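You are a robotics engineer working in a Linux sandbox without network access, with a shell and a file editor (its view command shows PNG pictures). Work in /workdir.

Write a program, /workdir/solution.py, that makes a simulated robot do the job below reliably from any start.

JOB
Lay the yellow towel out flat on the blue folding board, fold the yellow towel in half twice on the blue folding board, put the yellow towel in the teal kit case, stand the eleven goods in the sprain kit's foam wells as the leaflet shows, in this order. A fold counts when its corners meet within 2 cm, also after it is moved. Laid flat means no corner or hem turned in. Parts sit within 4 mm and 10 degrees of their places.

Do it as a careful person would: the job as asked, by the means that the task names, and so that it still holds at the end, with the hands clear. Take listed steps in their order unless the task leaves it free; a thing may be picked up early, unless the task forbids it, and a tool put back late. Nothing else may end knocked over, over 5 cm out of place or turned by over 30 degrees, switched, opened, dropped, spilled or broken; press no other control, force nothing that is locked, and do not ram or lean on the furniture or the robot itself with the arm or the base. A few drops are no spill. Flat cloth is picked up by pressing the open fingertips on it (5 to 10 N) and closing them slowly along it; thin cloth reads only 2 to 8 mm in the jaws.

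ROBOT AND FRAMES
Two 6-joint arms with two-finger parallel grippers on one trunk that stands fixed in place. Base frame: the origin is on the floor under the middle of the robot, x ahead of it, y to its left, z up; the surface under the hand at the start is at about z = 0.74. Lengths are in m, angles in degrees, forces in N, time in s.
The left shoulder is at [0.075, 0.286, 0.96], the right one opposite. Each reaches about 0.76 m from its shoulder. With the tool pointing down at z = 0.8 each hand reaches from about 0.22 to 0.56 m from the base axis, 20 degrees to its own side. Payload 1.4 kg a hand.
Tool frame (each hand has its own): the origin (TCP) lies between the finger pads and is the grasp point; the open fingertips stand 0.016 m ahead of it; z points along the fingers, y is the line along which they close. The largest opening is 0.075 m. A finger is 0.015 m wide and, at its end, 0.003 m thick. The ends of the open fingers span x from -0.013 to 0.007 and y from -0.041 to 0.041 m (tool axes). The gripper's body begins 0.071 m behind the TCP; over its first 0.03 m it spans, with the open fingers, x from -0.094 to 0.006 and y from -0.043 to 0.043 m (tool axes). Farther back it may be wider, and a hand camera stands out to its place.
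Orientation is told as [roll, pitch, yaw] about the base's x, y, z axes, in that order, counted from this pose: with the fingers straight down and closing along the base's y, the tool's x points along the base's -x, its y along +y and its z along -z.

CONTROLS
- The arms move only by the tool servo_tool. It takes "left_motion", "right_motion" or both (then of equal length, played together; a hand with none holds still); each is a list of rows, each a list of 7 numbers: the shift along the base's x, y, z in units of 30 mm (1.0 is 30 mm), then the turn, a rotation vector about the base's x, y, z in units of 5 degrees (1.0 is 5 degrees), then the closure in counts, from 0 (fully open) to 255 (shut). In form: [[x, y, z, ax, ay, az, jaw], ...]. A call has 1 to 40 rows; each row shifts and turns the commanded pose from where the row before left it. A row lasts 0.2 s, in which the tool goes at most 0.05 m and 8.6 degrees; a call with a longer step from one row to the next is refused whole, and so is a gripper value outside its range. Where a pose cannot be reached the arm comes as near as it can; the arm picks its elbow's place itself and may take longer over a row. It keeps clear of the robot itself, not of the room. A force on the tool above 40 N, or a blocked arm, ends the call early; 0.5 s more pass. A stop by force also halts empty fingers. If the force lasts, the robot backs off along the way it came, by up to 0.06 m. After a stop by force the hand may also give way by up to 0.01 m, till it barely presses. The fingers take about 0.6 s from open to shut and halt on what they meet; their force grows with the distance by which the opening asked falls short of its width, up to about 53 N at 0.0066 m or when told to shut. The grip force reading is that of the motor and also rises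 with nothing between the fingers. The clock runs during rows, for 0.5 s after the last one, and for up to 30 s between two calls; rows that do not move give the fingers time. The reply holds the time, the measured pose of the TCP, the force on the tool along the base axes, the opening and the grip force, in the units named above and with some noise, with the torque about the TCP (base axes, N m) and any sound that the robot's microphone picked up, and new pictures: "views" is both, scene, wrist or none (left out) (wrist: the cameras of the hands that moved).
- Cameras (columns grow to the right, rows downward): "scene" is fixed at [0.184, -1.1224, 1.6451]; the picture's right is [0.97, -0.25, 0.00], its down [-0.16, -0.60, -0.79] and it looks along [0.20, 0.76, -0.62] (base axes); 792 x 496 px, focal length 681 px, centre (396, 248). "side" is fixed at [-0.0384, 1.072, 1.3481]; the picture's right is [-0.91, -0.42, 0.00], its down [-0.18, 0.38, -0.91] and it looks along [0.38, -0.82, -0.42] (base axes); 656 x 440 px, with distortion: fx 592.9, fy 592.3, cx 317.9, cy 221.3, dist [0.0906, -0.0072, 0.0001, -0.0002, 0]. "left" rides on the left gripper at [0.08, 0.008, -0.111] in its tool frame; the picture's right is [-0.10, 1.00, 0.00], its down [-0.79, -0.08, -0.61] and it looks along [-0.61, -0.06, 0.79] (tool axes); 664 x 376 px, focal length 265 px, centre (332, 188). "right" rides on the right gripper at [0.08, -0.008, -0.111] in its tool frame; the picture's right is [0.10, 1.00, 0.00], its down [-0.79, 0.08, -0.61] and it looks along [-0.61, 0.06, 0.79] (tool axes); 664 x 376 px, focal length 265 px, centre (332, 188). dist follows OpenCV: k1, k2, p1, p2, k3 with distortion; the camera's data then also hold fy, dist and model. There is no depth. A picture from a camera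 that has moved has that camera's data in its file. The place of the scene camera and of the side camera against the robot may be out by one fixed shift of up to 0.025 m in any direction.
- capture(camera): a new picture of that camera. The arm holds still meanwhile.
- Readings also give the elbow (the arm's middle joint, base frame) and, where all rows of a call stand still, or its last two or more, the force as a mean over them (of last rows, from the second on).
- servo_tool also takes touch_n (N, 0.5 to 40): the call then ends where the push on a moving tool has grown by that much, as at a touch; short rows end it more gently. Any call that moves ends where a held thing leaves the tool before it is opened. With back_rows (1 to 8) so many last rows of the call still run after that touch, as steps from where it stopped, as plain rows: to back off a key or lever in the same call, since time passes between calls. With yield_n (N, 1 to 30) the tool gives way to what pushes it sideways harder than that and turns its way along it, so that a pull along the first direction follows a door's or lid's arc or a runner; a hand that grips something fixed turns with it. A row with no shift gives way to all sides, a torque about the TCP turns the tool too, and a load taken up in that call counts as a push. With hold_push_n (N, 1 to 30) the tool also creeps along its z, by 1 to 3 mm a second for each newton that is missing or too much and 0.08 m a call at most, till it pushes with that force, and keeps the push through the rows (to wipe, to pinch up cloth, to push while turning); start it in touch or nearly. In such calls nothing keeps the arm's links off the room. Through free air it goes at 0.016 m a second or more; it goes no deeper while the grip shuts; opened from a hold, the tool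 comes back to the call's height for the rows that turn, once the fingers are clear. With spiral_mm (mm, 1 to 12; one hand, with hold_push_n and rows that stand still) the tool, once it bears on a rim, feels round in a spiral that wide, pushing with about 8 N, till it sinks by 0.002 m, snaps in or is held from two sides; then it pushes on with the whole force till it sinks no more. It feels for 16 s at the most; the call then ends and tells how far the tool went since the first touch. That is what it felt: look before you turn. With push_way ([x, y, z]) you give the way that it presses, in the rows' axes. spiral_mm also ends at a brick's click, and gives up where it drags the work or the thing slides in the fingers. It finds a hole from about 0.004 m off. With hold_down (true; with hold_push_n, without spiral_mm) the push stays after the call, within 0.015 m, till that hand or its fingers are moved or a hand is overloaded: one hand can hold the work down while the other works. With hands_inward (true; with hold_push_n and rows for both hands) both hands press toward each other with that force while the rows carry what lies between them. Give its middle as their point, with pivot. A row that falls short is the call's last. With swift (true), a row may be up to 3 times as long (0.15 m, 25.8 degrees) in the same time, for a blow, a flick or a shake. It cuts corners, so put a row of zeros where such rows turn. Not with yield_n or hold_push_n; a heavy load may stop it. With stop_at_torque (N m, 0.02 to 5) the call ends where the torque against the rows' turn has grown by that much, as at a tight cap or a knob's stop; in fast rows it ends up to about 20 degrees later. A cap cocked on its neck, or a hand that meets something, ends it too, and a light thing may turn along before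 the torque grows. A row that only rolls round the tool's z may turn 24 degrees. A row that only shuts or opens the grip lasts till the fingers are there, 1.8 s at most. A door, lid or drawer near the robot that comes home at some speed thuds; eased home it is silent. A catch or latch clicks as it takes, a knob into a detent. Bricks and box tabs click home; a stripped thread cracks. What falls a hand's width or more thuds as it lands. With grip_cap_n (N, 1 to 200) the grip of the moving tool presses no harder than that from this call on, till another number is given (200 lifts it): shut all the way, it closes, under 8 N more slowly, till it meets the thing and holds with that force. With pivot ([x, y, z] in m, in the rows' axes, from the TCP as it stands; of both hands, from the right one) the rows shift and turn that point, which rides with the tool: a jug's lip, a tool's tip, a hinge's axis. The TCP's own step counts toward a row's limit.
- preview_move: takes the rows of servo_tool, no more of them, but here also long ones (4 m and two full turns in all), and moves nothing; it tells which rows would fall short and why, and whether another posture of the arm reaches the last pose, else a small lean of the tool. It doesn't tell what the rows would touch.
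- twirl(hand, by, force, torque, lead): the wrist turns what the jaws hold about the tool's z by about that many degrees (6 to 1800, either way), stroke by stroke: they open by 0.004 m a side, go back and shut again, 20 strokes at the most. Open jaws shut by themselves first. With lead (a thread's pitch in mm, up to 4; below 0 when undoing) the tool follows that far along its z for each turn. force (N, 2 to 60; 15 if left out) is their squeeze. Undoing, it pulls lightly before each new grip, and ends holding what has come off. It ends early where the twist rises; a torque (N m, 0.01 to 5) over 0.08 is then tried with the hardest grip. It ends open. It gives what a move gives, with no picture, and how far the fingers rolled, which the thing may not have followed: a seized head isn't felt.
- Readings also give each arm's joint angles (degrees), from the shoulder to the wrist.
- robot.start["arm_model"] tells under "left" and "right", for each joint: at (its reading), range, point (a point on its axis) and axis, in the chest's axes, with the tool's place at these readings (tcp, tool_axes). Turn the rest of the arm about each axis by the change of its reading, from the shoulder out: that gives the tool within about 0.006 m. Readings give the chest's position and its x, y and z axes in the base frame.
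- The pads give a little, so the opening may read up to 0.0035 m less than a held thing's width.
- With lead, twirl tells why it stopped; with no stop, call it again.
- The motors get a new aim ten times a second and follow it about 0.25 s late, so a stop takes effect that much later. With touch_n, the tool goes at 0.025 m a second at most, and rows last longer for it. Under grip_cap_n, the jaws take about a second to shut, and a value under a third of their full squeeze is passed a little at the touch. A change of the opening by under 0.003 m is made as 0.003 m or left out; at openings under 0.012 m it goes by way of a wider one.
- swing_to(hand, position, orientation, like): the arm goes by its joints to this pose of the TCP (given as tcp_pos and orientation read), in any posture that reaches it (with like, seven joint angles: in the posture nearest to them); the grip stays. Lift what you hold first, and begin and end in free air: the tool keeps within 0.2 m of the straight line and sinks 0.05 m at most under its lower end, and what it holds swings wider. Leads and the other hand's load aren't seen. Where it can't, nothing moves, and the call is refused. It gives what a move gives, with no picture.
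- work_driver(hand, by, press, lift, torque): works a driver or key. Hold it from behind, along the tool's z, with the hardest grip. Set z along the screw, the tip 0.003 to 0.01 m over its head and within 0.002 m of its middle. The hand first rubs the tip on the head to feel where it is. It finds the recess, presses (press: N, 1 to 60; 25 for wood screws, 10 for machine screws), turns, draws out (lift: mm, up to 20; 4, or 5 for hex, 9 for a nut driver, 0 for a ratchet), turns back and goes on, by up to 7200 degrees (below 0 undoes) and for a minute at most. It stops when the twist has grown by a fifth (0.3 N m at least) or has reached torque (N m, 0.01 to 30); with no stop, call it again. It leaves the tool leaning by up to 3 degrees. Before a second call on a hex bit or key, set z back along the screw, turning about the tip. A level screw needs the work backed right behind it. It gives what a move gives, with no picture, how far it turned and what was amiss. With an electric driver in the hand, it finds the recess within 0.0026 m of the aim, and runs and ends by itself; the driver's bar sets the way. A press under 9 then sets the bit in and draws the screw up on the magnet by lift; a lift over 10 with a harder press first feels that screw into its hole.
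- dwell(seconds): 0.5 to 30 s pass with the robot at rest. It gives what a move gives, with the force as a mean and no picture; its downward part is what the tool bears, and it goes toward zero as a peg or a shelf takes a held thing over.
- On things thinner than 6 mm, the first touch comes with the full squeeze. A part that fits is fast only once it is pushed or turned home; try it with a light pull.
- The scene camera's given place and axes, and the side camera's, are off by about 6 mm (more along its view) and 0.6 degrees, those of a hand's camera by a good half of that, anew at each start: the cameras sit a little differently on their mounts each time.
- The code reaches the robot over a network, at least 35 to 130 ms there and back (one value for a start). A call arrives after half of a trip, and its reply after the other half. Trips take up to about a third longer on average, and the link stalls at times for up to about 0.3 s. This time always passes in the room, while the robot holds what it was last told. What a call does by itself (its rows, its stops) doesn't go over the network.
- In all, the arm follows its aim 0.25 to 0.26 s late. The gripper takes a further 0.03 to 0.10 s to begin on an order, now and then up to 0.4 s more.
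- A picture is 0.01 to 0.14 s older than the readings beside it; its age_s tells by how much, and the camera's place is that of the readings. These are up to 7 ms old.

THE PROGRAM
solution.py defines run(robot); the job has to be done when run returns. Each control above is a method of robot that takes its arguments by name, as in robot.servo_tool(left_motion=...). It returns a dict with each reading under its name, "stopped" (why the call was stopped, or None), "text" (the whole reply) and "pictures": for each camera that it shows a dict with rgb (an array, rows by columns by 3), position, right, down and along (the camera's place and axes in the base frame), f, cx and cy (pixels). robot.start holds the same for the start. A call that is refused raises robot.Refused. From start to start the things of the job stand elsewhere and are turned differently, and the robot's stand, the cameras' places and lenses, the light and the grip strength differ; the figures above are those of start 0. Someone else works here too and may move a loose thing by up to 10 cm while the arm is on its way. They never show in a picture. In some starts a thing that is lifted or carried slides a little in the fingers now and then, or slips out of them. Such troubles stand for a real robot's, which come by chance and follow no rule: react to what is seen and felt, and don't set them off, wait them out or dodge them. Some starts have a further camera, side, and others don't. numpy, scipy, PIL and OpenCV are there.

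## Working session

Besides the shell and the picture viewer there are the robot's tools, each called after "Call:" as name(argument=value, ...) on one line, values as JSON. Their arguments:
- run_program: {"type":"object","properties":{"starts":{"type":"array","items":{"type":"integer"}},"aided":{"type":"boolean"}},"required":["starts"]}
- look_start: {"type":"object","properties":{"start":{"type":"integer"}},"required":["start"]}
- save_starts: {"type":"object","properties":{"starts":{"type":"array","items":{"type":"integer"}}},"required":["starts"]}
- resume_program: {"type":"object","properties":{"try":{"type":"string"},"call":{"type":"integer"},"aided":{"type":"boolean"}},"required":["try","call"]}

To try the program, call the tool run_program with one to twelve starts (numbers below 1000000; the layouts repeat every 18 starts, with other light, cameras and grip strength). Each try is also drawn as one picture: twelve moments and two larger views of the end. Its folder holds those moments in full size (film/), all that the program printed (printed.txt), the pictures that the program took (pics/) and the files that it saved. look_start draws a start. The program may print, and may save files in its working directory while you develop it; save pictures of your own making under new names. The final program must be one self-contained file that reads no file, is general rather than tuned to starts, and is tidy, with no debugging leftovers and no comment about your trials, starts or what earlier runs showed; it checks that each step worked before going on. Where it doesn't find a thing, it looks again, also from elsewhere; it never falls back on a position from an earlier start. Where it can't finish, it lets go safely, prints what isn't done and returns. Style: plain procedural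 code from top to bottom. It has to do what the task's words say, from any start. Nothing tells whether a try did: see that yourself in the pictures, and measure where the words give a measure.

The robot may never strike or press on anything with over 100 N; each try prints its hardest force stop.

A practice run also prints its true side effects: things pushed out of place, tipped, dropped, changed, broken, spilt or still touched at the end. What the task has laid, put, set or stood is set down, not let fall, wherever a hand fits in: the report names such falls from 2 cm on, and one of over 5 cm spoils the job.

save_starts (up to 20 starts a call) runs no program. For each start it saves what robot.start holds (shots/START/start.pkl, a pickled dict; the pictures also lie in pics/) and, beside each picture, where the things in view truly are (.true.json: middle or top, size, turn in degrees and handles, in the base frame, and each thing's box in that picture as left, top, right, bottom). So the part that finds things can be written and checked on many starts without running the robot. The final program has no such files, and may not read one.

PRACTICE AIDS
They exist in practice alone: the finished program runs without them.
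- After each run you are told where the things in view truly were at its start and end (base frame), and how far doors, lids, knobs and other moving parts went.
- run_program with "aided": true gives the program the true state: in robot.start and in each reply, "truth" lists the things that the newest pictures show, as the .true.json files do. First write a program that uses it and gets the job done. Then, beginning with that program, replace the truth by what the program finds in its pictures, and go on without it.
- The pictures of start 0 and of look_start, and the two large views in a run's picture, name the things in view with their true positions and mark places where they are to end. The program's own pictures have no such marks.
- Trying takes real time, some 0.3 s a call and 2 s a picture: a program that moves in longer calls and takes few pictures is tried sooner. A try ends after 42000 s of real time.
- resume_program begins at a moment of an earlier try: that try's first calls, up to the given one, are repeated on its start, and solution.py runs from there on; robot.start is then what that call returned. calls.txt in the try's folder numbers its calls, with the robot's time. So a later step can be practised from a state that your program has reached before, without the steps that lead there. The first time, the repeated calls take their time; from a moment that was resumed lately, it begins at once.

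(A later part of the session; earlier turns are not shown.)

```bash
cd /workdir; cat src/e_towel.py
```

```text
# ------------------------------------------------------------------------------------ handling the towel

BESIDE, PINCHED, TOWEL_TIME = 0.017, 0.031, 2600

# How to pick the towel up as it lies: toward which end, how far within it, how widely, and at an edge or from above.
PICKS = {
    "heap": ((0, 0), 0.028, 0.037, 0),
    "bundle": ((0, -0.4), 0.012, 0.037, 1),
    "folded": ((0.3, 0.3), 0.04, 0.03, 0),
}


def cloth_grip(hand, point, inward, width, depth, layers, turns=(-10, 10), heading=None, other=None):
    """How to pinch the cloth at some depth within a point; the outer finger dips beside an edge of so many layers."""
    dip = np.arcsin((0.001 + 0.0025 * layers) / width) if layers else 0.0
    turns, sides, tilts = combinations(np.linspace(*turns, 9) * DEG, [1, -1], np.arange(-40, 60, 2.5) * DEG)
    headings = inward + turns + sides * np.pi / 2
    axes = rot_z(headings) @ rot_x(-sides * dip) @ attitude(0, tilts)
    middles = at_height(point + depth * direction(inward + turns), BOARD_Z + 0.003 * max(layers, 1))
    cost = 2 * turns ** 2 + (tilts - 8 * DEG) ** 2 + (0 if heading is None else 0.2 * wrap(headings - heading) ** 2)
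    pose, cost = easiest(hand, middles, axes, cost, width, S.q[OTHER[hand]] if other is None else other)
    inner = np.sign(pose[1][:2, 1] @ direction(inward))
    return SimpleNamespace(pose=pose, cost=cost, width=width, layers=layers, pin=FINGERTIPS + [0, inner * width / 2, 0],
                           inward=at_height(inner * pose[1][:2, 1], 0.0))


def corner_grips(choices):
    """How to pinch corners, each chosen with one of its two hems and a heading for the hand."""
    grips = {}
    for hand in sorted(choices, reverse=True):
        corner, hem, heading = choices[hand]
        other = OTHER[hand]
        if other in choices:
            posture = joints_for(other, grips[other].pose if grips else rest_pose(other))
        else:
            posture = S.q[other]
        inward = heading_of(corner.hems[hem]) + (np.pi / 2, -np.pi / 2)[hem]
        grips[hand] = cloth_grip(hand, corner.point + BESIDE * corner.hems[hem], inward, 0.039, 0.0125, 1,
                                 ((-45, 10), (-10, 45))[hem], heading, posture)
        grips[hand].corner = corner.point
    return grips


def cost_of(grips):
    return sum(grip.cost for grip in grips.values())


def holds_cloth(hand):
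    return 0.001 < opening(hand) < 0.04


def hover(grips):
    for hand in sorted(grips):
        if not np.isfinite(cost_of(grips)) or not travel(hand, shifted(grips[hand].pose, 0.075 * UP), grips[hand].width):
            raise Missed("the cloth is out of reach")


def press_and_close(grips):
    """Press the open fingertips on the cloth and close them slowly; notes in each grip where it took hold.

    At an edge the hand moves inward as it closes, so that the inner finger pins the cloth where it lies.
    """
    glide({hand: [shifted(grip.pose, 0.035 * UP), shifted(grip.pose, 0.001 * UP)] for hand, grip in grips.items()},
          [0.025, 0.015], {hand: grip.width for hand, grip in grips.items()}, free=False)
    if "out of reach" in S.reply["text"]:
        raise Missed("the cloth is out of reach")
    bear_down(grips, 6)
    paths, widths, pushes = {}, {}, {}
    for hand, grip in grips.items():
        grip.spot = (tool_pose(hand)[0] + tool_pose(hand)[1] @ grip.pin)[:2]
        widths[hand] = np.linspace(opening(hand), 0, int(grip.width / 0.0048))
        slides = (opening(hand) - np.maximum(widths[hand] - 0.003, 0.0035 * grip.layers)) / 2 * (grip.layers > 0)
        paths[hand] = S.q[hand] + np.outer(slides, turns_for(hand, grip.inward))
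        pushes[hand] = 1.5 * grip.inward - 6 * UP
    if not follow(paths, widths, pushes=pushes, hold_push_n=7, push_way=[0, 0, -1]):
        work_jaws({hand: np.zeros(2) for hand in grips}, free=False)
    for hand, grip in grips.items():
        grip.shut, grip.tip, grip.heading = tool_pose(hand), tip_of(hand), heading_now(hand)


def pinch(grips):
    """Take hold of the cloth and lift it a little; a hand that closes on nothing tries again farther in."""
    if not np.isfinite(cost_of(grips)):
        raise Missed("the cloth is out of reach")
    empty = grips
    for _ in range(3):
        press_and_close(empty)
        empty = {hand: grip for hand, grip in empty.items() if not holds_cloth(hand)}
        for grip in empty.values():
            grip.pose = shifted(grip.pose, 0.007 * grip.inward)
        if not empty:
            break
    else:
        raise Missed("the fingers closed on nothing")
    lifts = {}
    for hand, grip in grips.items():
        slack = 0.004 * unit(tip_of(OTHER[hand]) - tip_of(hand)) * (S.jaw[OTHER[hand]] == 0)
        lifts[hand] = [shifted(grip.shut, slack + at_height(0.6 * (grip.spot - grip.tip[:2]), 0.035))]
    carry_cloth(lifts, 0.015)


def carry_cloth(plans, stride):
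    """Move the hands through their poses, making sure that they keep hold of the cloth."""
    done = pursue(paths_through(plans, stride))
    if not all(holds_cloth(hand) for hand in plans):
        raise Missed("the towel slipped")
    if not done:
        raise Missed("the arm was stopped")


def pinch_corners(choices):
    """Pinch corners after a close look at them; gives the grips."""
    hover(corner_grips(choices))
    seen = {hand: corner_in(look(hand), choice[0]) for hand, choice in choices.items()}
    if any(seen[hand] is None and choices[hand][0].clean for hand in choices):
        raise Missed("the corner is not where it was")
    for hand, (corner, *_) in choices.items():
        if seen[hand]:
            corner.point, corner.hems = seen[hand].point, (seen[hand] if seen[hand].clean else corner).hems
    grips = corner_grips(choices)
    pinch(grips)
    return grips


def lead(ways, stride=0.03):
    """Lead the fingertips of one hand or both, with the cloth, through stops; gives their last poses."""
    plans = {}
    for hand, stops in ways.items():
        plans[hand], costs = zip(*[pose_for_tip(hand, *stop) for stop in stops])
        if not np.isfinite(costs).all():
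            raise Missed("the towel's way is out of reach")
    carry_cloth(plans, stride)
    return {hand: poses[-1] for hand, poses in plans.items()}


def let_go(hands, sweep=(0, 0)):
    """Open the fingers and draw them off the cloth, sweeping its hem outward."""
    away = at_height(sweep, 0.0)
    steps = np.array([(0, 0, 0.008), (0.05, 0.001, 0.016), (0.12, 0.002, 0.024), (0.2, 0.004, 0.032),
                      (0.3, 0.006, 0.04), (0.5, 0.006, 0.04), (0.75, 0.007, 0.04), (0.95, 0.012, 0.04),
                      (1, 0.028, 0.04), (0.9, 0.05, 0.04), (0.7, 0.075, 0.04), (0.6, 0.09, 0.04)])
    paths = {hand: [joints_for(hand, shifted(tool_pose(hand), share * away + (z + slant * width / 2) * UP))
                    for share, z, width in steps]
             for hand in hands for slant in [max(abs(np.sin(roll_now(hand))) - 0.1, 0)]}
    pursue(paths, {hand: np.clip(opening(hand), 0.004, 0.03) + steps[:, 2] for hand in hands})


def give_up_grips():
    """Set down on the board whatever the hands still hold of the towel."""
    tips = {hand: tip_of(hand) for hand in HANDS if S.jaw[hand] == 0 and holds_cloth(hand)}
    if not tips:
        return
    middle, plans = np.mean(list(tips.values()), 0), {}
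    room = BOARD_HALF - (0.1 if middle[2] > BOARD_Z + 0.06 else 0.02)
    shift = np.clip(middle[:2], S.x[BOARD][:2] - room, S.x[BOARD][:2] + room) - middle[:2]
    for hand, tip in tips.items():
        stops = [pose_for_tip(hand, at_height(tip[:2] + shift, z), heading_now(hand)) for z in (tip[2], BOARD_Z + 0.025)]
        plans[hand] = [pose if np.isfinite(cost) else tool_pose(hand) for pose, cost in stops]
    glide(plans, 0.025)
    let_go(tips)


def lay_out(ends, headings, way, length, drag, low=0.022, tilt=10 * DEG):
    """Let the cloth hang from the hands, then draw it along `way` over the board till they are at their ends."""
    ways = {}
    for hand, end in ends.items():
        stops = [(length + drag - 0.04, length + 0.03), (length + drag, length + 0.03),
                 (length + drag - 0.025, length), (0.045, low + 0.025), (0, low)]
        ways[hand] = [(at_height(end - back * direction(way), BOARD_Z + z), headings[hand], 0,
                       tilt if hand == "right" else 10 * DEG) for back, z in stops]
        first = 0.75 * tip_of(hand) + 0.25 * ways[hand][0][0]
        ways[hand].insert(0, (at_height(first, BOARD_Z + 0.55 * length), heading_now(hand)))
    return lead(ways, [0.03, 0.035, 0.015, 0.015, 0.025, 0.02])


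# --------------------------------------------------------------------------------- laying the towel flat

def on_board(points, margin):
    return outside_box(to_frame(S.x[BOARD], points), BOARD_HALF).max() < margin


def near_right(depth):
    """Where the near right corner of a towel of this depth lies best for both arms."""
    near, right = S.x[BOARD][:2] - BOARD_HALF
    return np.array([np.clip(0.266, near + 0.018, near + 2 * BOARD_HALF[0] - depth - 0.006),
                     np.clip(0.14, right + 0.02, right + 0.04)])


def lay_sheet(span, hem, headings):
    """Lay the towel, held beside the ends of a hem this long, from the near side of the board to the far side."""
    depth = TOWEL_SIDES[int(hem < TOWEL_SIDES.mean() - 0.004)]
    end = near_right(depth) + [depth - PINCHED, (TOWEL_SIDES.sum() - depth - span) / 2 + 0.01]
    settle(lay_out({"right": end, "left": end + [0, span - 0.006]}, headings, 0, depth - PINCHED, 0.04), 0.004)
    let_go(HANDS, (0.03, 0))


def pick_up(shape):
    """Pinch the towel with the left hand: a little way along a hem from a corner, or at the very end of a bundle."""
    middle, (toward, inset, width, layers) = shape.outline.mean(0), PICKS[S.lies]
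    away, turn = shape.outline - middle, 30 if layers else 80
    scores = norm(away) + 0.02 * unit(away) @ direction(2.4 * S.picks) + away @ toward
    start = outermost(shape, scores)
    spots = [point + inset * unit(middle - point) for point in [start.point, *shape.outline[np.argsort(-scores)[::10]]]]
    if S.lies == "folded" or S.lies == "heap" and start.clean:
        spots[:0] = [start.point + 0.07 * start.hems[i] + (inset - 0.004) * start.hems[1 - i]
                     for i in np.roll((0, 1), S.picks)]
    S.lies, S.picks = "heap", S.picks + 1
    for spot in spots + [middle]:
        local = to_frame(S.x[CASE], spot)
        if outside_box(local, CASE_HALF) > 0.035 or outside_box(local - BAY_MIDDLE, BAY_HALF) < -0.035:
            grips = {"left": cloth_grip("left", spot, heading_of(middle - spot), width, 0, layers, (-turn, turn), 0)}
            if np.isfinite(cost_of(grips)):
                hover(grips)
                seen = towel_shape(shape.views + [look("left")])
                if seen is None or seen.spread < 0.75 * shape.spread:
                    raise Missed("the towel has been moved")
                return pinch(grips)
    raise Missed("the towel is out of reach")


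def draw_tail():
    """Draw the towel out over the board with the left hand so that a corner trails; gives a choice for pinching that."""
    line, length, height = near_right(0.2) + [0.085, 0.035], 0.335, 0.385
    for _ in range(2):
        park("right")
        lay_out({"left": line + [0, length]}, {"left": 0}, np.pi / 2, height, 0.06)
        held = tip_of("left")[:2]
        shape = survey_towel("right", patch(line + [0, 0.04], 0.1), wanted=lambda points: points[:, 1] < line[1] + 0.14)
        tail = outermost(shape, norm(shape.outline - held))
        length = norm(tail.point - held) - 0.015
        height = length + 0.035
        if length < 0.235:
            S.lies = "bundle"
            raise Missed("the towel hangs too short")
        choice = min(({"right": (tail, hem, None)} for hem in (0, 1)), key=lambda each: cost_of(corner_grips(each)))
        if cost_of(corner_grips(choice)) < 3:
            break
    return choice


def unfurl(shape):
    """Get from a heap to two neighbouring corners: the one that trails, and the one that hangs lowest beside it."""
    pick_up(shape)
    span = norm(pinch_corners(draw_tail())["right"].spot - tip_of("left")[:2])
    end = near_right(0.2) + [0.02, 0.025]
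    lay_out({"right": end, "left": end + [0, span - 0.004]}, {"right": 30 * DEG, "left": 0}, np.pi, 0.22, 0.05,
            0.016, 35 * DEG)
    let_go(["left"])
    shape = survey_towel("left", patch(end + [0.17, span / 2], 0.12), wanted=lambda points: points[:, 0] > end[0] + 0.1)
    apex = outermost(shape, shape.outline[:, 0])
    grip = pinch_corners({"left": (apex, 1, heading_of(apex.hems[1]) + np.pi)})["left"]
    span = np.clip(norm(grip.spot - tip_of("right")[:2]), *TOWEL_SIDES - 0.05)
    lay_sheet(span, span + 0.035, {"right": 10 * DEG, "left": 90 * DEG})


def hems_of(shape):
    """The pairs of corners with a hem between them, and their flaws; of a well spread towel also the rough sides."""
    corners = [corner for corner in corners_of(shape) if corner.clean]
    hems = [(a, b, 0) for a, b in zip(corners, corners[1:] + corners[:1])
            if TOWEL_SIDES[0] - 0.035 < norm(a.point - b.point) < TOWEL_SIDES[1] + 0.012 and bulge(shape, a, b) < 0.025]
    for i in range(4 * int(shape.spread > 0.7)):
        ends = [four_corners(shape)[j] for j in (i - 1, i)]
        side, flaws = ends[1].point - ends[0].point, bulge(shape, *ends) / 0.02 + sum(not end.clean for end in ends)
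        for end, along, hem in zip(ends, (unit(side), -unit(side)), (0, 1)):
            if not end.clean:
                end.point = end.point + along * np.clip(0.6 * (norm(side) - 0.23), 0, 0.035)
                end.hems[hem] = along
        if 0.19 < norm(side) < TOWEL_SIDES[1] + 0.02 and flaws < 4:
            hems.append((*ends, 2 + flaws))
    return hems


def best_hem(shape):
    """The hem that the hands can best take, as a choice of corner for each hand."""
    best, choice = np.inf, None
    for a, b, flaws in hems_of(shape):
        for pair in ({"left": (a, 0), "right": (b, 1)}, {"left": (b, 1), "right": (a, 0)}):
            way = heading_of(pair["left"][0].point - pair["right"][0].point)
            if abs(wrap(way - np.pi / 2)) < 105 * DEG:
                pair = {hand: (*pair[hand], way) for hand in HANDS}
                cost = cost_of(corner_grips(pair)) + wrap(way - np.pi / 2) ** 2 + flaws
                if cost < best:
                    best, choice = cost, pair
    return choice


def spread_out(shape):
    """Bring the towel nearer to lying flat: lay it anew by one of its hems if one shows, else unfurl it."""
    choice = best_hem(shape) if shape.spread > 0.6 and S.relaid < (5 if shape.spread > 0.93 else 3) else None
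    S.relaid = S.relaid + 1 if choice else 0
    if choice:
        left, right = map(pinch_corners(choice).get, HANDS)
        lay_sheet(norm(left.spot - right.spot), norm(left.corner - right.corner), dict.fromkeys(HANDS, np.pi / 2))
    else:
        unfurl(shape)
    return patch(near_right(0.285) + 0.14, 0.15)


def near_corners(corners):
    way = heading_of(corners[3].point - corners[0].point)
    return {"right": (corners[0], 1, way), "left": (corners[3], 0, way)}


def ready_to_fold(shape):
    """Whether the towel lies flat, on the board, and where the hands can fold it."""
    corners = four_corners(shape)
    points = np.array([corner.point for corner in corners])
    far_end = at_height(points[1] + [-PINCHED, BESIDE], BOARD_Z + 0.014)
    return (lies_flat(shape) and on_board(points, 0.007) and abs(heading_of(points[1] - points[0])) < 20 * DEG
            and cost_of(corner_grips(near_corners(corners))) < 3 and pose_for_tip("right", far_end, np.pi / 2)[1] < 2)


# ------------------------------------------------------------------------------------- folding the towel

def bow(grips, goals, layers, offsets, shares, heights):
    """Lead pinched corners along part of the bow over to their goals; gives the hands' last poses."""
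    way = heading_of(sum(goals[hand].point - grip.corner for hand, grip in grips.items()))
    starts = {hand: grip.spot for hand, grip in grips.items()}
    ends = {hand: from_frame(np.r_[goals[hand].point, way],
                             to_frame(np.r_[grip.corner, way], grip.spot) * [-1, 1] + offsets[hand])
            for hand, grip in grips.items()}
    if len(grips) == 2:
        excess = max(norm(ends["left"] - ends["right"]) - norm(starts["left"] - starts["right"]) + 0.003, 0)
        for hand in HANDS:
            starts[hand] = starts[hand] - SIDE[hand] * 0.004 * direction(way + np.pi / 2)
            ends[hand] = ends[hand] - SIDE[hand] * excess / 2 * direction(way + np.pi / 2)
    high = np.mean([norm(ends[hand] - starts[hand]) for hand in grips]) / 2 + 0.007 * layers - 0.009
    ways = {}
    for hand, grip in grips.items():
        turn = np.clip(2 * wrap(way - np.pi / 2 - grip.heading, np.pi), -0.4, 0.4)
        ways[hand] = [(at_height(starts[hand] + share * (ends[hand] - starts[hand]),
                                 BOARD_Z + max(height * high, 0.016 + 0.009 * layers)), grip.heading + share * turn)
                      for share, height in zip(shares, heights)]
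    return lead(ways, 0.02)


def follow_goals(goals, way, layers, sideways):
    """Move goals to where the hands' cameras see those corners now: along the way, and some of them sideways too."""
    for hand, goal in goals.items():
        frame = np.r_[goal.point, way]
        shift = to_frame(frame, (corner_in(look(hand), goal, layers, 0.035) or goal).point) * [1, hand in sideways]
        goal.point = from_frame(frame, shift * (0.75 if norm(shift) < 0.008 else 1))


def flip(grips, goals, layers, offsets):
    """Carry the pinched corners over and lay them on their goals, each with an offset onward and to the left."""
    way = heading_of(sum(goals[hand].point - grip.corner for hand, grip in grips.items()))
    bow(grips, goals, layers, offsets, (0.15, 0.32, 0.52), (0.55, 0.85, 1))
    follow_goals(goals, way, layers, ["left"])
    poses = bow(grips, goals, layers, offsets, (0.7, 0.87, 0.96, 1), (0.88, 0.58, 0.36, 0))
    if layers > 1:
        follow_goals(goals, way, layers, [])
        poses = bow(grips, goals, layers, offsets, [1], [0])
    settle(poses, 0.002)
    carry_cloth({hand: [shifted(pose, -0.011 * UP)] for hand, pose in poses.items()}, 0.006)
    let_go(grips, (0.035 * layers - 0.005) * direction(way))


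def first_fold(shape):
    """Fold the near hem onto the far one, with a hand beside each corner."""
    corners = four_corners(shape)
    sides = sides_of(corners)
    S.size = TOWEL_SIDES if sides[0] + sides[2] < sides[1] + sides[3] else TOWEL_SIDES[::-1]
    flip(pinch_corners(near_corners(corners)), {"right": corners[1], "left": corners[2]}, 1,
         {"right": (-0.0135, 0.0125), "left": (0.001, 0.0115)})
    S.covered = {1: corners[1].point - [0.007, 0.004], 2: corners[2].point + [0.004, -0.001]}
    return patch(shape.outline.mean(0) + [0.07, 0], (0.08, 0.16))


def pinch_right_side(shape, beside, layers, width):
    """Pinch all layers on the right side, some way from the far corner; gives the towel's shape and the grip."""
    for close_look in (True, False):
        far = np.r_[outer_corner(shape, 1).point, long_way(shape)]
        local = to_frame(far, shape.outline)
        edge = from_frame(far, (local[np.abs(local[:, 1] - beside) < 0.012, 0].min(initial=0.02), beside))
        grip = cloth_grip("left", edge, far[2], width, width / 2 - 0.001 - 0.001 * layers, layers)
        if close_look:
            hover({"left": grip})
            before, shape = shape, towel_shape(shape.views + [look("left")], layers)
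            if shape is None or shape.spread < 0.8 * before.spread:
                raise Missed("the towel has been moved")
    grip.corner = far[:2]
    pinch({"left": grip})
    if opening("left") < 0.0058:
        carry_cloth({"left": [shifted(grip.shut, at_height(grip.spot - grip.tip[:2], 0.008))]}, 0.015)
        let_go(["left"], -0.06 * grip.inward)
        raise Missed("the fingers did not take all layers")
    return shape, grip


def second_fold(shape):
    """Fold the strip's right end onto its left end."""
    shape, grip = pinch_right_side(shape, 0.052, 2, 0.052)
    goal = outer_corner(shape, 2)
    flip({"left": grip}, {"left": goal}, 2, {"left": (-0.0075, -0.0035)})
    S.covered = {2: from_frame(np.r_[goal.point, goal.axis], (-0.002, -0.008))}
    return patch(shape.outline.mean(0) + [0, 0.07], 0.085)


def put_in_case(shape):
    """Take the folded towel by the middle of its crease and draw it over the rim into the case's bay."""
    find_case("right")
    park("right")
    shape, grip = pinch_right_side(shape, S.size[0] / 4, 4, 0.058)
    lying = np.r_[shape.outline.mean(0), long_way(shape) - np.pi / 2]
    spot = to_frame(lying, grip.spot) - [0, 0.012]
    for stops in ([(0.2, 0.045)], [(0.13, 0.06), (0.07, 0.055), (0.02, 0.04), (0, 0.028)]):
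        look("scene")
        bay = np.r_[from_frame(S.x[CASE], BAY_MIDDLE), S.x[CASE][2]]
        lead({"left": [(at_height(from_frame(bay, spot + [0, back]), BOARD_Z + z), grip.heading + bay[2] - lying[2])
                       for back, z in stops]}, 0.017)
    let_go(["left"], -0.015 * direction(bay[2] + np.pi / 2))
    return patch(bay[:2], 0.1)


def has_reached(stage, shape):
    """Whether the towel lies flat (0), folded once (1), folded twice (2), or so folded in the case (3)."""
    if stage < 1:
        return stage < 0 or ready_to_fold(shape)
    layers, corners, gap = ((2, (2, 1), 0.019), (4, [2], 0.018), (4, [2], 0.016))[stage - 1]
    in_bay = outside_box(to_frame(S.x[CASE], shape.outline) - BAY_MIDDLE, BAY_HALF).max() < 0.003
    return (folded_as(shape, S.size / [2, layers / 2], 0.022) and not rumpled(shape, layers)
            and (in_bay if stage == 3 else on_board(shape.outline, 0.015))
            and all(corner_gap(shape, index, layers) < gap + S.leeway for index in corners))


def pack_towel():
    """Look at the towel and take the next step with it, starting over where a step has gone wrong."""
    S.picks, S.relaid, S.lies, S.covered, S.leeway = 1, 0, "heap", {}, 0.0
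    stages, layers, points, begun = [-1], 1, patch(near_right(0.285) + 0.14, 0.15), S.reply["clock"]
    while S.reply["clock"] - begun < TOWEL_TIME:
        park("right")
        shape = survey_towel("left", points, layers)
        hoped = [stages[-1] + 1] + [stages[-1]] * (len(set(stages[-3:])) > 1) + [-1]
        stage = next(each for each in hoped if has_reached(each, shape))
        if stage == 3:
            return
        if stage < 0 and layers > 1:
            S.lies, S.leeway = "folded", S.leeway + 0.0007
        stages.append(stage)
        S.covered = {}
        try:
            points = (spread_out, first_fold, second_fold, put_in_case)[stage + 1](shape)
            layers = (1, 2, 4, 4)[stage + 1]
        except Missed:
            give_up_grips()
            points, layers = patch(shape.outline.mean(0), 0.14), (1, 1, 2, 4)[stage + 1]
    raise Stuck("the towel does not come to lie neatly")
```

```bash
cd /workdir; cat src/a_core.py; cat src/h_run.py
```

```text
"""Flatten and fold the towel, put it in the sprain kit's case, and stand the goods in their wells.

Lengths are in metres and angles in radians. A pose is a pair (position, rotation matrix) in the base frame.
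"""
from contextlib import suppress
from functools import cache
from types import SimpleNamespace

import cv2
import numpy as np
from scipy import ndimage
from scipy.spatial.transform import Rotation

DEG = np.pi / 180
UP = np.array([0.0, 0.0, 1.0])
HANDS = ("left", "right")
SIDE = {"left": 1, "right": -1}
OTHER = {"left": "right", "right": "left"}

# The arms and their hands.
SHOULDER_UP = 0.0409
SHOULDER = np.array([0.02, 0.0, 0.0])
UPPER_ARM = np.array([0.0, 0.0, 0.264])
FOREARM = np.array([0.245, 0.0, 0.06])
WRIST = np.array([0.074, 0.0, 0.0])
HAND = np.array([0.1663, 0.0, -0.044])
STRAIGHT = -np.arctan2(FOREARM[0], FOREARM[2])
TOOL_AXES = np.array([[0.0, 0.0, 1.0], [0.0, 1.0, 0.0], [-1.0, 0.0, 0.0]])
POINTING_DOWN = np.diag([-1.0, 1.0, -1.0])
FINGERTIPS = np.array([0.004, 0.0, 0.016])
OPEN = 0.075
JOINT_FRICTION = np.array([0.3, 1.7, 1.05, 1.35, 1.05, 1.15]) * DEG
STIFFNESS = np.array([80, 80, 80, 20, 20, 20])
BEAM_MIDDLE, BEAM_HALF = np.array([0.04, 0.0, 0.82]), np.array([0.122, 0.435, 0.034])
HOME = np.array([0, 15, 0, 72, 0, 0]) * DEG

# The table, the board and the case. The case's x runs from the towel's bay to the foam.
TABLE_Z = 0.74
BOARD_HALF, BOARD_Z = np.array([0.1883, 0.2083]), 0.746
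CASE_HALF, RIM_Z, FOAM_Z, FLOOR_Z = np.array([0.168, 0.110]), 0.763, 0.7575, 0.744
BAY_MIDDLE, BAY_HALF = np.array([-0.0625, 0.0]), np.array([0.102, 0.106])
WELL_PLAY = 0.001

# Half the width (and half the depth, for the box) and the height of each kind of goods.
GOODS = {
    "bandage": (0.021, 0.050),
    "jar": (0.0195, 0.041),
    "can": (0.0175, 0.090),
    "roll": (0.021, 0.025),
    "box": (0.011, 0.055),
    "vial": (0.008, 0.052),
}
BOX_HALF = np.array([0.020, 0.011])

# The leaflet's plan, in its order: which kind goes where in the case.
WELLS = [
    ("bandage", (0.135, 0.0795)), ("bandage", (0.135, 0.0265)),
    ("jar", (0.135, -0.0787)), ("can", (0.135, -0.0265)),
    ("roll", (0.076, 0.0795)), ("roll", (0.076, 0.0265)),
    ("box", (0.076, -0.0177)),
    ("vial", (0.0911, -0.0568)), ("vial", (0.0911, -0.0878)),
    ("vial", (0.0611, -0.0568)), ("vial", (0.0611, -0.0878)),
]

S = SimpleNamespace()


class Stuck(Exception):
    """A step cannot be finished."""


class Missed(Exception):
    """A grip did not take, or did not hold."""


# ---------------------------------------------------------------------------------------------- geometry

def rotation(axis, angle):
    """Rotation matrices about the x, y or z axis."""
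    i, j = (axis + 1) % 3, (axis + 2) % 3
    m = np.zeros(np.shape(angle) + (3, 3))
    m[..., axis, axis] = 1
    m[..., i, i] = m[..., j, j] = np.cos(angle)
    m[..., j, i] = np.sin(angle)
    m[..., i, j] = -m[..., j, i]
    return m


def rot_x(a):
    return rotation(0, a)


def rot_y(a):
    return rotation(1, a)


def rot_z(a):
    return rotation(2, a)


def turned(axes, v):
    return (axes @ np.asarray(v, float)[..., None])[..., 0]


def placed(points, pose):
    return pose[0][..., None, :] + points @ np.swapaxes(pose[1], -1, -2)


def stack(*parts):
    return np.stack(np.broadcast_arrays(*parts), -1)


def combinations(*options):
    return [grid.ravel() for grid in np.meshgrid(*options, indexing="ij")]


def turn_of(vector):
    return cv2.Rodrigues(np.asarray(vector, float))[0]


def vector_of(turn):
    return Rotation.from_matrix(turn).as_rotvec()


def wrap(a, period=2 * np.pi):
    return (a + period / 2) % period - period / 2


def norm(v):
    return np.linalg.norm(v, axis=-1)


def unit(v):
    return v / (norm(v)[..., None] + 1e-12)


def heading_of(v):
    return np.arctan2(v[..., 1], v[..., 0])


def direction(a):
    return np.stack([np.cos(a), np.sin(a)], -1)


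def at_height(xy, z):
    xy = np.asarray(xy, float)[..., :2]
    return np.concatenate([xy, np.broadcast_to(z, xy.shape[:-1])[..., None]], -1)


def from_frame(frame, xy):
    """Points given in a level frame (x, y, yaw), in the base frame."""
    return np.asarray(xy)[..., :2] @ rot_z(frame[2])[:2, :2].T + frame[:2]


def to_frame(frame, xy):
    return (np.asarray(xy)[..., :2] - frame[:2]) @ rot_z(frame[2])[:2, :2]


def outside_box(xy, half):
    """Signed distance from a centred rectangle or box."""
    d = np.abs(xy) - half
    return norm(np.maximum(d, 0)) + np.minimum(d.max(-1), 0)


def attitude(heading, tilt):
    """Tool axes that close on a level line across `heading`, the fingers leaning that way by `tilt`."""
    return rot_z(heading) @ rot_y(-tilt) @ POINTING_DOWN


def blend(a, b, share):
    return a[0] + (b[0] - a[0]) * share, turn_of(vector_of(b[1] @ a[1].T) * share) @ a[1]


# -------------------------------------------------------------------------------------------- kinematics

def arm_points(hand, q):
    """The elbow, the two wrist joints and the TCP, with the tool's axes, for one set of joint angles or many."""
    swing, pitches = rot_z(q[..., 0]), np.cumsum(q[..., 1:4], -1)
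    upper, fore, wrist = (swing @ rot_y(pitches[..., i]) for i in range(3))
    tool = wrist @ rot_z(q[..., 4]) @ rot_x(q[..., 5])
    elbow = S.base[hand] + swing @ SHOULDER + upper @ UPPER_ARM
    joint = elbow + fore @ FOREARM
    centre = joint + wrist @ WRIST
    return elbow, joint, centre, centre + tool @ HAND, tool @ TOOL_AXES


def forward(hand, q):
    return arm_points(hand, q)[3:]


def inverse(hand, pose):
    """The joint angles for one pose or many; the elbow comes out straight where it is too far."""
    tool = pose[1] @ TOOL_AXES.T
    centre = pose[0] - S.base[hand] - tool @ HAND
    swing = heading_of(centre)
    m = rot_z(-swing) @ tool
    pitch, yaw = np.arctan2(-m[..., 2, 0], m[..., 0, 0]), np.arcsin(np.clip(m[..., 1, 0], -1, 1))
    roll = np.arctan2(-m[..., 1, 2], m[..., 1, 1])
    out = norm(centre[..., :2]) - SHOULDER[0] - WRIST[0] * np.cos(pitch)
    up = centre[..., 2] + WRIST[0] * np.sin(pitch)
    a, b = norm(UPPER_ARM), norm(FOREARM)
    bend = np.arccos(np.clip((out ** 2 + up ** 2 - a ** 2 - b ** 2) / (2 * a * b), -1, 1))
    shoulder = np.arctan2(out, up) - np.arctan2(b * np.sin(bend), a + b * np.cos(bend))
    elbow = bend + STRAIGHT
    return stack(swing, shoulder, elbow, pitch - shoulder - elbow, yaw, roll)


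def jacobian(hand, q):
    places = forward(hand, q + np.vstack([np.zeros(6), 1e-6 * np.eye(6)]))[0]
    return (places[1:] - places[0]).T / 1e-6


def joints_for(hand, pose):
    """The motor angles that put the real tool at a pose."""
    part = S.x[PART[hand]]
    q = inverse(hand, (pose[0] - part[SHIFT], pose[1]))
    return q - joint_errors(part, q, S.play[hand]) - S.slack[hand]


def turns_for(hand, shift):
    """How the joints turn for each metre that the tool shifts along a vector."""
    tcp, axes = forward(hand, S.q[hand])
    return (inverse(hand, (tcp + 0.01 * shift, axes)) - S.q[hand]) / 0.01


def room_of(hand, q):
    """How far the joints stay from their ends and the elbow from being stretched."""
    low, high = S.limits[hand]
    return np.minimum(np.minimum(q - low, high - q).min(-1), 0.36 * (q[..., 2] - STRAIGHT - 11 * DEG))


def tool_pose(hand):
    return real_pose(hand, S.x[PART[hand]], S.q[hand], S.play[hand], S.slack[hand])


def bearing(hand, xy):
    return heading_of(np.asarray(xy)[..., :2] - S.base[hand][:2])


def opening(hand):
    return S.reply[hand + "_gripper_width"]


def read_pose(reply, hand):
    turn = Rotation.from_euler("xyz", reply[hand + "_orientation"], degrees=True).as_matrix()
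    return np.array(reply[hand + "_tcp_pos"]), turn @ POINTING_DOWN


def take_readings(reply):
    S.reply = reply
    S.q = {hand: inverse(hand, read_pose(reply, hand)) for hand in HANDS}


def set_up(robot):
    S.__dict__.clear()
    S.robot, S.base, S.limits, S.play, S.jaw, S.aim, S.friction, S.doubt = robot, {}, {}, {}, {}, {}, {}, {}
    for hand in HANDS:
        model = robot.start["arm_model"][hand]
        S.base[hand] = np.round(robot.start["chest position"], 3) + model["point"][0] + SHOULDER_UP * UP
        ends = (np.delete(model["range"], 2, 0).T - [0, 0, 90, 0, 90, 0]) * DEG
        S.limits[hand] = np.sort(ends * [-SIDE[hand], 1, 1, 1, SIDE[hand], -SIDE[hand]], 0)
        S.play[hand], S.jaw[hand], S.aim[hand] = np.zeros(6), OPEN, read_pose(robot.start, hand)
        S.friction[hand] = JOINT_FRICTION.copy()
        S.doubt[hand] = np.eye(2) * (0.2 * JOINT_FRICTION[:, None, None]) ** 2
    take_readings(robot.start)


# ----------------------------------------------------------------------------------------------- the job

def find_board_and_case():
    """Begin with the first pictures, or else with new ones for which the hands have moved aside."""
    try:
        begin_calibration(S.robot.start["pictures"])
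    except Stuck:
        for hand in HANDS:
            travel(hand, rest_pose(hand), OPEN)
        take_readings(S.robot.dwell(seconds=1))
        begin_calibration({camera: S.robot.capture(camera=camera)["pictures"][camera] for camera in PART})


def clear_hands():
    """Set down whatever is still held, and take both hands out of the way."""
    if S.held:
        with suppress(Missed):
            set_down()
    else:
        give_up_grips()
    if S.goods:
        cross_over(rest_pose("right"), OPEN)
    for hand in HANDS:
        park(hand)


def run(robot):
    set_up(robot)
    undone = ["folding the towel and putting it in the case", "standing the goods in their wells"]
    try:
        find_board_and_case()
        for step in (pack_towel, stand_goods):
            step()
            undone.pop(0)
    except (Stuck, robot.Refused) as trouble:
        print(f"Not done: {' and '.join(undone)} ({trouble}).")
    clear_hands()
```

```bash
cd /workdir; cat src/c_move.py
```

```text
# ------------------------------------------------------------------------------------------------ motion
# The joints stick, so each one is aimed ahead of its goal by its friction. A small filter for each joint
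# keeps track of that friction and of where the motors are aimed.

def jaw_count(width):
    return float(np.clip(255 * (1 - width / OPEN), 0, 255))


def rows_for(hand, path, widths, push):
    """Rows that lead the motors along a path of joint angles, and how far each joint last turns one way."""
    q, friction, rows, run = S.q[hand], S.friction[hand], [], np.zeros(6)
    give = push @ jacobian(hand, q) / STIFFNESS
    play = np.clip((inverse(hand, S.aim[hand]) - q) / friction, -1, 1)
    beyond = inverse(hand, S.aim[hand]) - q - play * friction
    for goal, width in zip(path, widths):
        play = np.clip(play + (goal - q) / (0.06 * DEG), -1, 1)
        run = np.where(run * (goal - q) >= 0, run, 0) + goal - q
        beyond = np.where(goal == q, beyond, give)
        q, last, S.aim[hand] = goal, S.aim[hand], forward(hand, goal + friction * play + beyond)
        turn = vector_of(S.aim[hand][1] @ last[1].T)
        rows.append([*(S.aim[hand][0] - last[0]) / 0.03, *turn / (5 * DEG), jaw_count(width)])
    return np.array(rows), run


def learn_friction(hand, run, travel):
    aim, ways = inverse(hand, S.aim[hand]), np.sign(run)
    for j in np.flatnonzero(np.abs(run) > 0.3 * DEG):
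        change = min(travel[j] / (15 * DEG), 1) + 0.05
        doubt = S.doubt[hand][j] + np.diag([1, 0.2]) * change * (0.2 * JOINT_FRICTION[j]) ** 2
        slope = np.array([1, ways[j]])
        gain = doubt @ slope / (slope @ doubt @ slope + (0.04 * DEG + 0.07 * JOINT_FRICTION[j]) ** 2)
        surprise = aim[j] - S.q[hand][j] - ways[j] * S.friction[hand][j]
        change = np.clip(gain[1] * surprise, -0.15 * JOINT_FRICTION[j], 0.15 * JOINT_FRICTION[j])
        S.friction[hand][j] = np.clip(S.friction[hand][j] + change, 0.5 * JOINT_FRICTION[j], 1.5 * JOINT_FRICTION[j])
        S.doubt[hand][j] = doubt - np.outer(gain, slope @ doubt)
        aim[j] -= gain[0] * surprise
    S.aim[hand] = forward(hand, aim)


def split_rows(rows):
    """The same motion, with every row that is too long for one step cut into parts."""
    sizes = np.max([np.maximum(norm(r[:, :3]) / 1.6, norm(r[:, 3:6]) / 1.65) for r in rows.values()], 0)
    parts = np.maximum(np.ceil(sizes), 1).astype(int)
    return {hand: np.repeat(r / np.c_[np.tile(parts[:, None], 6), np.ones(len(r))], parts, 0)
            for hand, r in rows.items()}


def send(rows, **options):
    """Play rows for one hand or both; tells whether they ran to their end."""
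    rows = split_rows(rows)
    for first in range(0, len(next(iter(rows.values()))), 40):
        motions = {hand + "_motion": r[first:first + 40].tolist() for hand, r in rows.items()}
        take_readings(S.robot.servo_tool(**motions, **options))
        if S.reply["stopped"] or "out of reach" in S.reply["text"]:
            return False
    return True


def stretched(q):
    """Whether an elbow is so straight that the hand keeps its height poorly."""
    return q[2] - STRAIGHT < 35 * DEG


def follow(paths, widths=None, free=True, pushes=None, **options):
    """Move one hand or both along paths of joint angles, with the openings and pushes that go with them."""
    rows, runs, before = {}, {}, S.q
    for hand, path in paths.items():
        width = np.broadcast_to((widths or {}).get(hand, S.jaw[hand]), len(path))
        rows[hand], runs[hand] = rows_for(hand, path, width, pushes[hand] if pushes else np.zeros(3))
        S.jaw[hand] = width[-1]
    done = send(rows, **options)
    for hand, run in runs.items():
        S.play[hand] = np.where(np.abs(run) > 0.3 * DEG, np.sign(run), S.play[hand])
        if not done:
            S.aim[hand] = forward(hand, S.q[hand] + (0 if S.reply["stopped"] else S.friction[hand] * S.play[hand]))
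        if not done or "hold_push_n" in options:
            S.doubt[hand][:, 0, 0] += (2 * DEG) ** 2
        elif free and not pushes and not stretched(S.q[hand]):
            learn_friction(hand, run, np.abs(S.q[hand] - before[hand]))
    return done


def pursue(paths, widths=None, **options):
    """Follow paths to their ends, going on where an arm only lags, and swerving where it comes too near the robot."""
    paths = {hand: np.array(path) for hand, path in paths.items()}
    widths = {hand: np.broadcast_to((widths or {}).get(hand, S.jaw[hand]), len(path)) for hand, path in paths.items()}
    for _ in range(5):
        if follow(paths, widths, **options):
            return True
        stop = S.reply["stopped"]
        if stop and "blocked" not in stop and "left the tool" not in stop:
            break
        if any(S.jaw[hand] == 0 and opening(hand) < 0.001 for hand in paths):
            break
        reached = sum(norm(path - S.q[hand]) for hand, path in paths.items()).argmin() + (not stop)
        if not stop and all(norm(forward(hand, path[-1])[0] - forward(hand, S.q[hand])[0]) < 0.02
                            for hand, path in paths.items()):
            return True
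        for hand, path in paths.items():
            paths[hand], widths[hand] = path[min(reached, len(path) - 1):], widths[hand][min(reached, len(path) - 1):]
            if "robot's body" in S.reply["text"]:
                fading = np.maximum(1 - np.arange(len(paths[hand])) / 8, 0)[:, None]
                paths[hand] = paths[hand] + fading * (np.linalg.pinv(jacobian(hand, S.q[hand])) @ [0.012, 0, 0])
    return False


def shares_of(length, stride, ease):
    """How far along a way each row ends; the last rows get shorter when easing out."""
    last = [step for step in (0.002, 0.006, 0.015) if ease and step < stride]
    while sum(last) >= length and last:
        last.pop()
    count = int(np.ceil((length - sum(last)) / stride + 1e-9))
    return np.cumsum([(length - sum(last)) / count + 1e-9] * count + last[::-1]) / (length + 1e-9 * count)


def way_between(hand, a, b):
    """The length of a move, in which turns of the tool and of the joints count as well."""
    turns = np.abs(joints_for(hand, b) - joints_for(hand, a)) * [0.3, 0.4, 0.35, 0.3, 0.3, 0.3]
    return max(norm(b[0] - a[0]), 0.3 * norm(vector_of(b[1] @ a[1].T)), turns.max())


def paths_through(plans, stride):
    """Joint paths for one hand or both in straight lines through their poses, `stride` at most in each row."""
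    now = {hand: tool_pose(hand) for hand in plans}
    paths = {hand: [] for hand in plans}
    legs = list(zip(*plans.values()))
    for poses, leg_stride in zip(legs, np.broadcast_to(stride, len(legs))):
        length = max(way_between(hand, now[hand], pose) for hand, pose in zip(plans, poses))
        for hand, pose in zip(plans, poses):
            shares = shares_of(length, leg_stride, poses is legs[-1])
            paths[hand] += [joints_for(hand, blend(now[hand], pose, share)) for share in shares]
            now[hand] = pose
    return paths


def glide(plans, stride=0.03, widths=None, **options):
    return follow(paths_through(plans, stride), widths, **options)


def settle(poses, within):
    """Aim again for as long as the hands stand too far beside their poses."""
    for _ in range(3):
        off = {hand: [pose] for hand, pose in poses.items() if norm((pose[0] - tool_pose(hand)[0])[:2]) > within}
        if not off or not glide(off, 0.01):
            break


def swing(poses, widths=None):
    """Move one hand or both through free air, each joint evenly."""
    length = max(way_between(hand, tool_pose(hand), pose) for hand, pose in poses.items())
    shares = shares_of(length, 0.04, True)[:, None]
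    return follow({hand: S.q[hand] + (joints_for(hand, pose) - S.q[hand]) * shares
                   for hand, pose in poses.items()}, widths)


def work_jaws(widths, **options):
    """Change the openings row by row while the hands stay where they are."""
    return follow({hand: [S.q[hand]] * len(widths[hand]) for hand in widths}, widths, **options)


def bear_down(hands, force):
    """Aim the motors so that the hands press straight down on what they touch, without sliding."""
    rows = {}
    for hand in hands:
        give = -force * jacobian(hand, S.q[hand])[2] / STIFFNESS + S.friction[hand] * np.eye(6)[1]
        last, S.aim[hand] = S.aim[hand], forward(hand, S.q[hand] + give)
        step = np.r_[(S.aim[hand][0] - last[0]) / 0.03, vector_of(S.aim[hand][1] @ last[1].T) / (5 * DEG)]
        rows[hand] = np.tile(np.r_[step / 3, jaw_count(S.jaw[hand])], (3, 1))
    send(rows)


def give_under(hand, push):
    """How far beyond what it touches a hand has to be aimed to push on that with a force."""
    slopes = jacobian(hand, S.q[hand])
    return slopes @ (push @ slopes / STIFFNESS)


def shifted(pose, shift):
    return pose[0] + shift, pose[1]


def look(camera):
    picture = S.robot.capture(camera=camera)["pictures"][camera]
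    if camera in HANDS:
        tcp, axes = read_pose(S.reply, camera)
        place, turn = S.mount[camera]
        S.mount[camera] = place + np.clip(axes.T @ (picture["position"] - tcp) - place, -7e-4, 7e-4) / 5, turn
    view = make_view(camera, picture)
    locate(view)
    if camera in HANDS:
        S.slack[camera] = view.slack[:6]
    return view


# ---------------------------------------------------------------------------------------- choosing poses

def strain_of(hand, q):
    """A cost for postures near the joints' ends or with a stretched elbow."""
    room = room_of(hand, q)
    return np.where(room > 1.5 * DEG, np.maximum(1 - room / (14 * DEG), 0) ** 2, np.inf)


def leaning(heading, toward, tilt, roll=0.0):
    """Tool axes that close across `heading`, rolled about it, with the fingers leaning toward another heading."""
    return rot_z(toward) @ rot_y(-tilt) @ rot_z(heading - toward) @ rot_x(roll) @ POINTING_DOWN


def hand_corners(hand, width):
    """Points that bound a hand and its camera, in the tool's axes, without the fingertips."""
    finger = np.vstack([(FINGER[:8] + FINGER[4:12]) / 2, FINGER[4:]]) + [0, width / 2, 0]
    camera = S.mount[hand][0] + stack(*combinations(*[(-0.012, 0.012)] * 3))
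    return np.vstack([finger, finger * [1, -1, 1], PALM, camera])


def furniture_gap(points):
    """The free distance from points down to the board or the case's rim, and ahead to the leaflet."""
    local = to_frame(S.x[CASE], points)
    over_case = (outside_box(local, CASE_HALF) < 0.008) & (outside_box(local - BAY_MIDDLE, BAY_HALF) > -0.006)
    ahead = S.x[BOARD][0] + BOARD_HALF[0] + 0.02 + 0.35 * (points[..., 2] - TABLE_Z) - points[..., 0]
    return np.minimum(points[..., 2] - np.where(over_case, RIM_Z, BOARD_Z), ahead).min(-1)


def easiest(hand, tip, axes, cost, width, other=None):
    """The easiest of these tool axes for having the fingertips at a point; gives the pose and its cost."""
    places = np.broadcast_to(tip - axes @ FINGERTIPS, axes.shape[:-1])
    q = joints_for(hand, (places, axes))
    cost = cost + 2 * strain_of(hand, q)
    best = np.argsort(cost)[:600]
    corners = placed(hand_corners(hand, width), (places[best], axes[best]))
    if other is not None:
        gap = arm_gap(hand, q[best], other)
        cost[best] += np.where(gap > -0.04, np.minimum(gap / 0.03, 0) ** 2, np.inf)
    cost[best[(furniture_gap(corners) < 0.003) | (body_gap(hand, q[best]) < 0)]] = np.inf
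    best = best[cost[best].argmin()]
    return (places[best], axes[best]), cost[best]


def pose_for_tip(hand, tip, heading, roll=0.0, tilt=10 * DEG):
    """The easiest pose with the fingertips at a point, closing about across a heading, and its cost."""
    turns, leans, tilts = combinations(np.arange(-90, 91, 10) * DEG, np.array([-25, 0, 25]) * DEG,
                                       np.arange(-45, 88, 3) * DEG)
    axes = leaning(heading + turns, bearing(hand, tip) + leans, tilts, roll)
    return easiest(hand, tip, axes, turns ** 2 + 0.3 * leans ** 2 + 0.7 * (tilts - tilt) ** 2, 0.03)


def tip_of(hand):
    tcp, axes = tool_pose(hand)
    return tcp + axes @ FINGERTIPS


def heading_now(hand):
    return heading_of(tool_pose(hand)[1][:, 1]) - np.pi / 2


def roll_now(hand):
    return np.arcsin(tool_pose(hand)[1][2, 1])


def sight_error(camera, points):
    """About how far off points on the table come out when seen from a camera's place."""
    sight = camera - points
    steep = np.maximum(sight[..., 2] / norm(sight), 0.05)
    return np.hypot(0.0045 * norm(sight), 0.004 * np.sqrt(1 - steep ** 2)) / steep


def viewpoint(hand, points, lowest, tried, face=UP):
    """A pose from which a hand's camera sees many of the points closely and steeply, and a face not just edge-on."""
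    middle = (points.min(0) + points.max(0)) / 2
    turns, tilts, distances, columns, rows = combinations(
        np.arange(-90, 91, 22.5) * DEG, np.arange(-24, 66, 8) * DEG, np.geomspace(0.17, 0.6, 9),
        [-0.6, 0, 0.6], [-0.45, -0.2])
    axes = attitude(bearing(hand, middle) + turns, tilts)
    place, turn = camera_mount(hand, S.x)
    cameras = middle - turned(axes @ turn, unit(stack(columns, rows, 1))) * distances[:, None]
    places = cameras - axes @ place
    q = joints_for(hand, (places, axes))
    fit = np.isfinite(strain_of(hand, q)) & (np.minimum(places[:, 2], cameras[:, 2] - 0.02) > lowest)
    fit &= (body_gap(hand, q) > 0.02) & (arm_gap(hand, q, S.q[OTHER[hand]]) > 0)
    fit &= np.all([norm(places - place) > 0.04 for place in tried], 0) & (np.abs(unit(cameras - middle) @ face) > 0.36)
    fit[fit] = furniture_gap(placed(hand_corners(hand, OPEN), (places[fit], axes[fit]))) > 0.025
    if not fit.any():
        raise Stuck("there is no place to look from")
    axes, places, cameras, q = axes[fit], places[fit], cameras[fit, None], q[fit]
    local = (points - cameras) @ axes @ turn
    uv = S.lens[hand][1] + S.lens[hand][0] * local[..., :2] / np.maximum(local[..., 2:], 1e-3)
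    hidden = grow(hand_outline(hand, OPEN), 6).astype(np.float32)
    seen = in_sight(SimpleNamespace(centre=S.lens[hand][1], hidden=hidden), uv) & (uv[..., 1] > 10)
    seen &= ~behind_beam(cameras, points)
    errors = np.where(seen, np.minimum(sight_error(cameras, points), 0.009), 0.012).mean(1)
    best = (errors / 0.002 + strain_of(hand, q) + 0.15 * np.abs(q - S.q[hand]).max(1)).argmin()
    return places[best], axes[best]


def arm_balls(hand, q):
    """The centres of balls that roughly cover an arm: its forearm, its wrist, its hand and its camera."""
    elbow, joint, centre, tcp, axes = arm_points(hand, q)
    links = [elbow + (joint - elbow) * share for share in (0, 0.25, 0.5, 0.75, 1)] + [centre]
    parts = [(-0.044, 0, -0.115), (-0.044, 0, -0.06), (-0.01, 0.04, -0.015), (-0.01, -0.04, -0.015), S.mount[hand][0]]
    return np.stack(links + [tcp + axes @ part for part in parts], -2)


def arm_gap(hand, q, other_q):
    """How much closer an arm in these postures may come to the other arm with room to spare."""
    radii = np.array([0.12, 0.12, 0.11, 0.1, 0.1, 0.1, 0.085, 0.085, 0.055, 0.055, 0.045])
    apart = norm(arm_balls(hand, q)[..., None, :] - arm_balls(OTHER[hand], other_q))
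    return (apart - radii - radii[:, None]).min((-1, -2))


def body_gap(hand, q):
    """How much closer a hand in these postures may come to the robot's beam, post and shoulder."""
    centres, radii = arm_balls(hand, q)[..., 5:, :], np.array([0.06, 0.055, 0.068, 0.03, 0.03, 0.042])
    shoulder = centres - S.base[hand]
    shoulder[..., 2] = np.maximum(shoulder[..., 2] - 0.05, 0)
    gaps = [outside_box(centres - BEAM_MIDDLE, BEAM_HALF), norm(centres[..., :2]) - 0.05, norm(shoulder) - 0.056]
    return (np.min(gaps, 0) - radii).min(-1)


def rest_pose(hand):
    heading = 40 * DEG * SIDE[hand]
    return at_height(S.base[hand][:2] + 0.27 * direction(heading), 1.02), attitude(heading, 10 * DEG)


def travel(hand, pose, width=None):
    """Go to a pose through free air, first rising if the hand is low; tells whether it got there."""
    if tool_pose(hand)[0][2] < BOARD_Z + 0.08:
        glide({hand: [shifted(tool_pose(hand), (BOARD_Z + 0.11 - tool_pose(hand)[0][2]) * UP)]})
    return swing({hand: pose}, None if width is None else {hand: width})


def park(hand):
    """Take a hand out of the way, moving the other one first if that hinders it."""
    if norm(tool_pose(hand)[0] - rest_pose(hand)[0]) > 0.03 and not travel(hand, rest_pose(hand), OPEN):
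        for each in (OTHER[hand], hand):
            travel(each, rest_pose(each), OPEN)


def look_at(hand, points, lowest, tried):
    """A picture of some points from a place that has not been tried yet."""
    pose = viewpoint(hand, points, lowest, tried)
    tried.append(pose[0])
    travel(hand, pose, 0 if S.held else OPEN)
    return look(hand)


def patch(middle, half):
    return level_grid(middle, half, np.min(half) / 3).reshape(-1, 2)


def find_case(hand):
    """Make sure of the case's place with a hand's camera."""
    tried = []
    for _ in range(4):
        view = look_at(hand, at_height(from_frame(S.x[CASE], patch((0, 0), CASE_HALF + 0.02)), RIM_Z), 0.93, tried)
        if not view.case_seen:
            with suppress(Stuck):
                yaws = S.x[CASE][2] + np.arange(-60, 61, 5) * DEG
                S.x[CASE] = rough_place([view, look("scene")], CASE_HALF, FOAM_Z, "teal", yaws)
                S.cov[CASE, CASE] += np.diag([0.02, 0.02, 0.1]) ** 2
                locate(view)
        if view.case_seen:
            return view
    raise Stuck("the case is not to be found")
```

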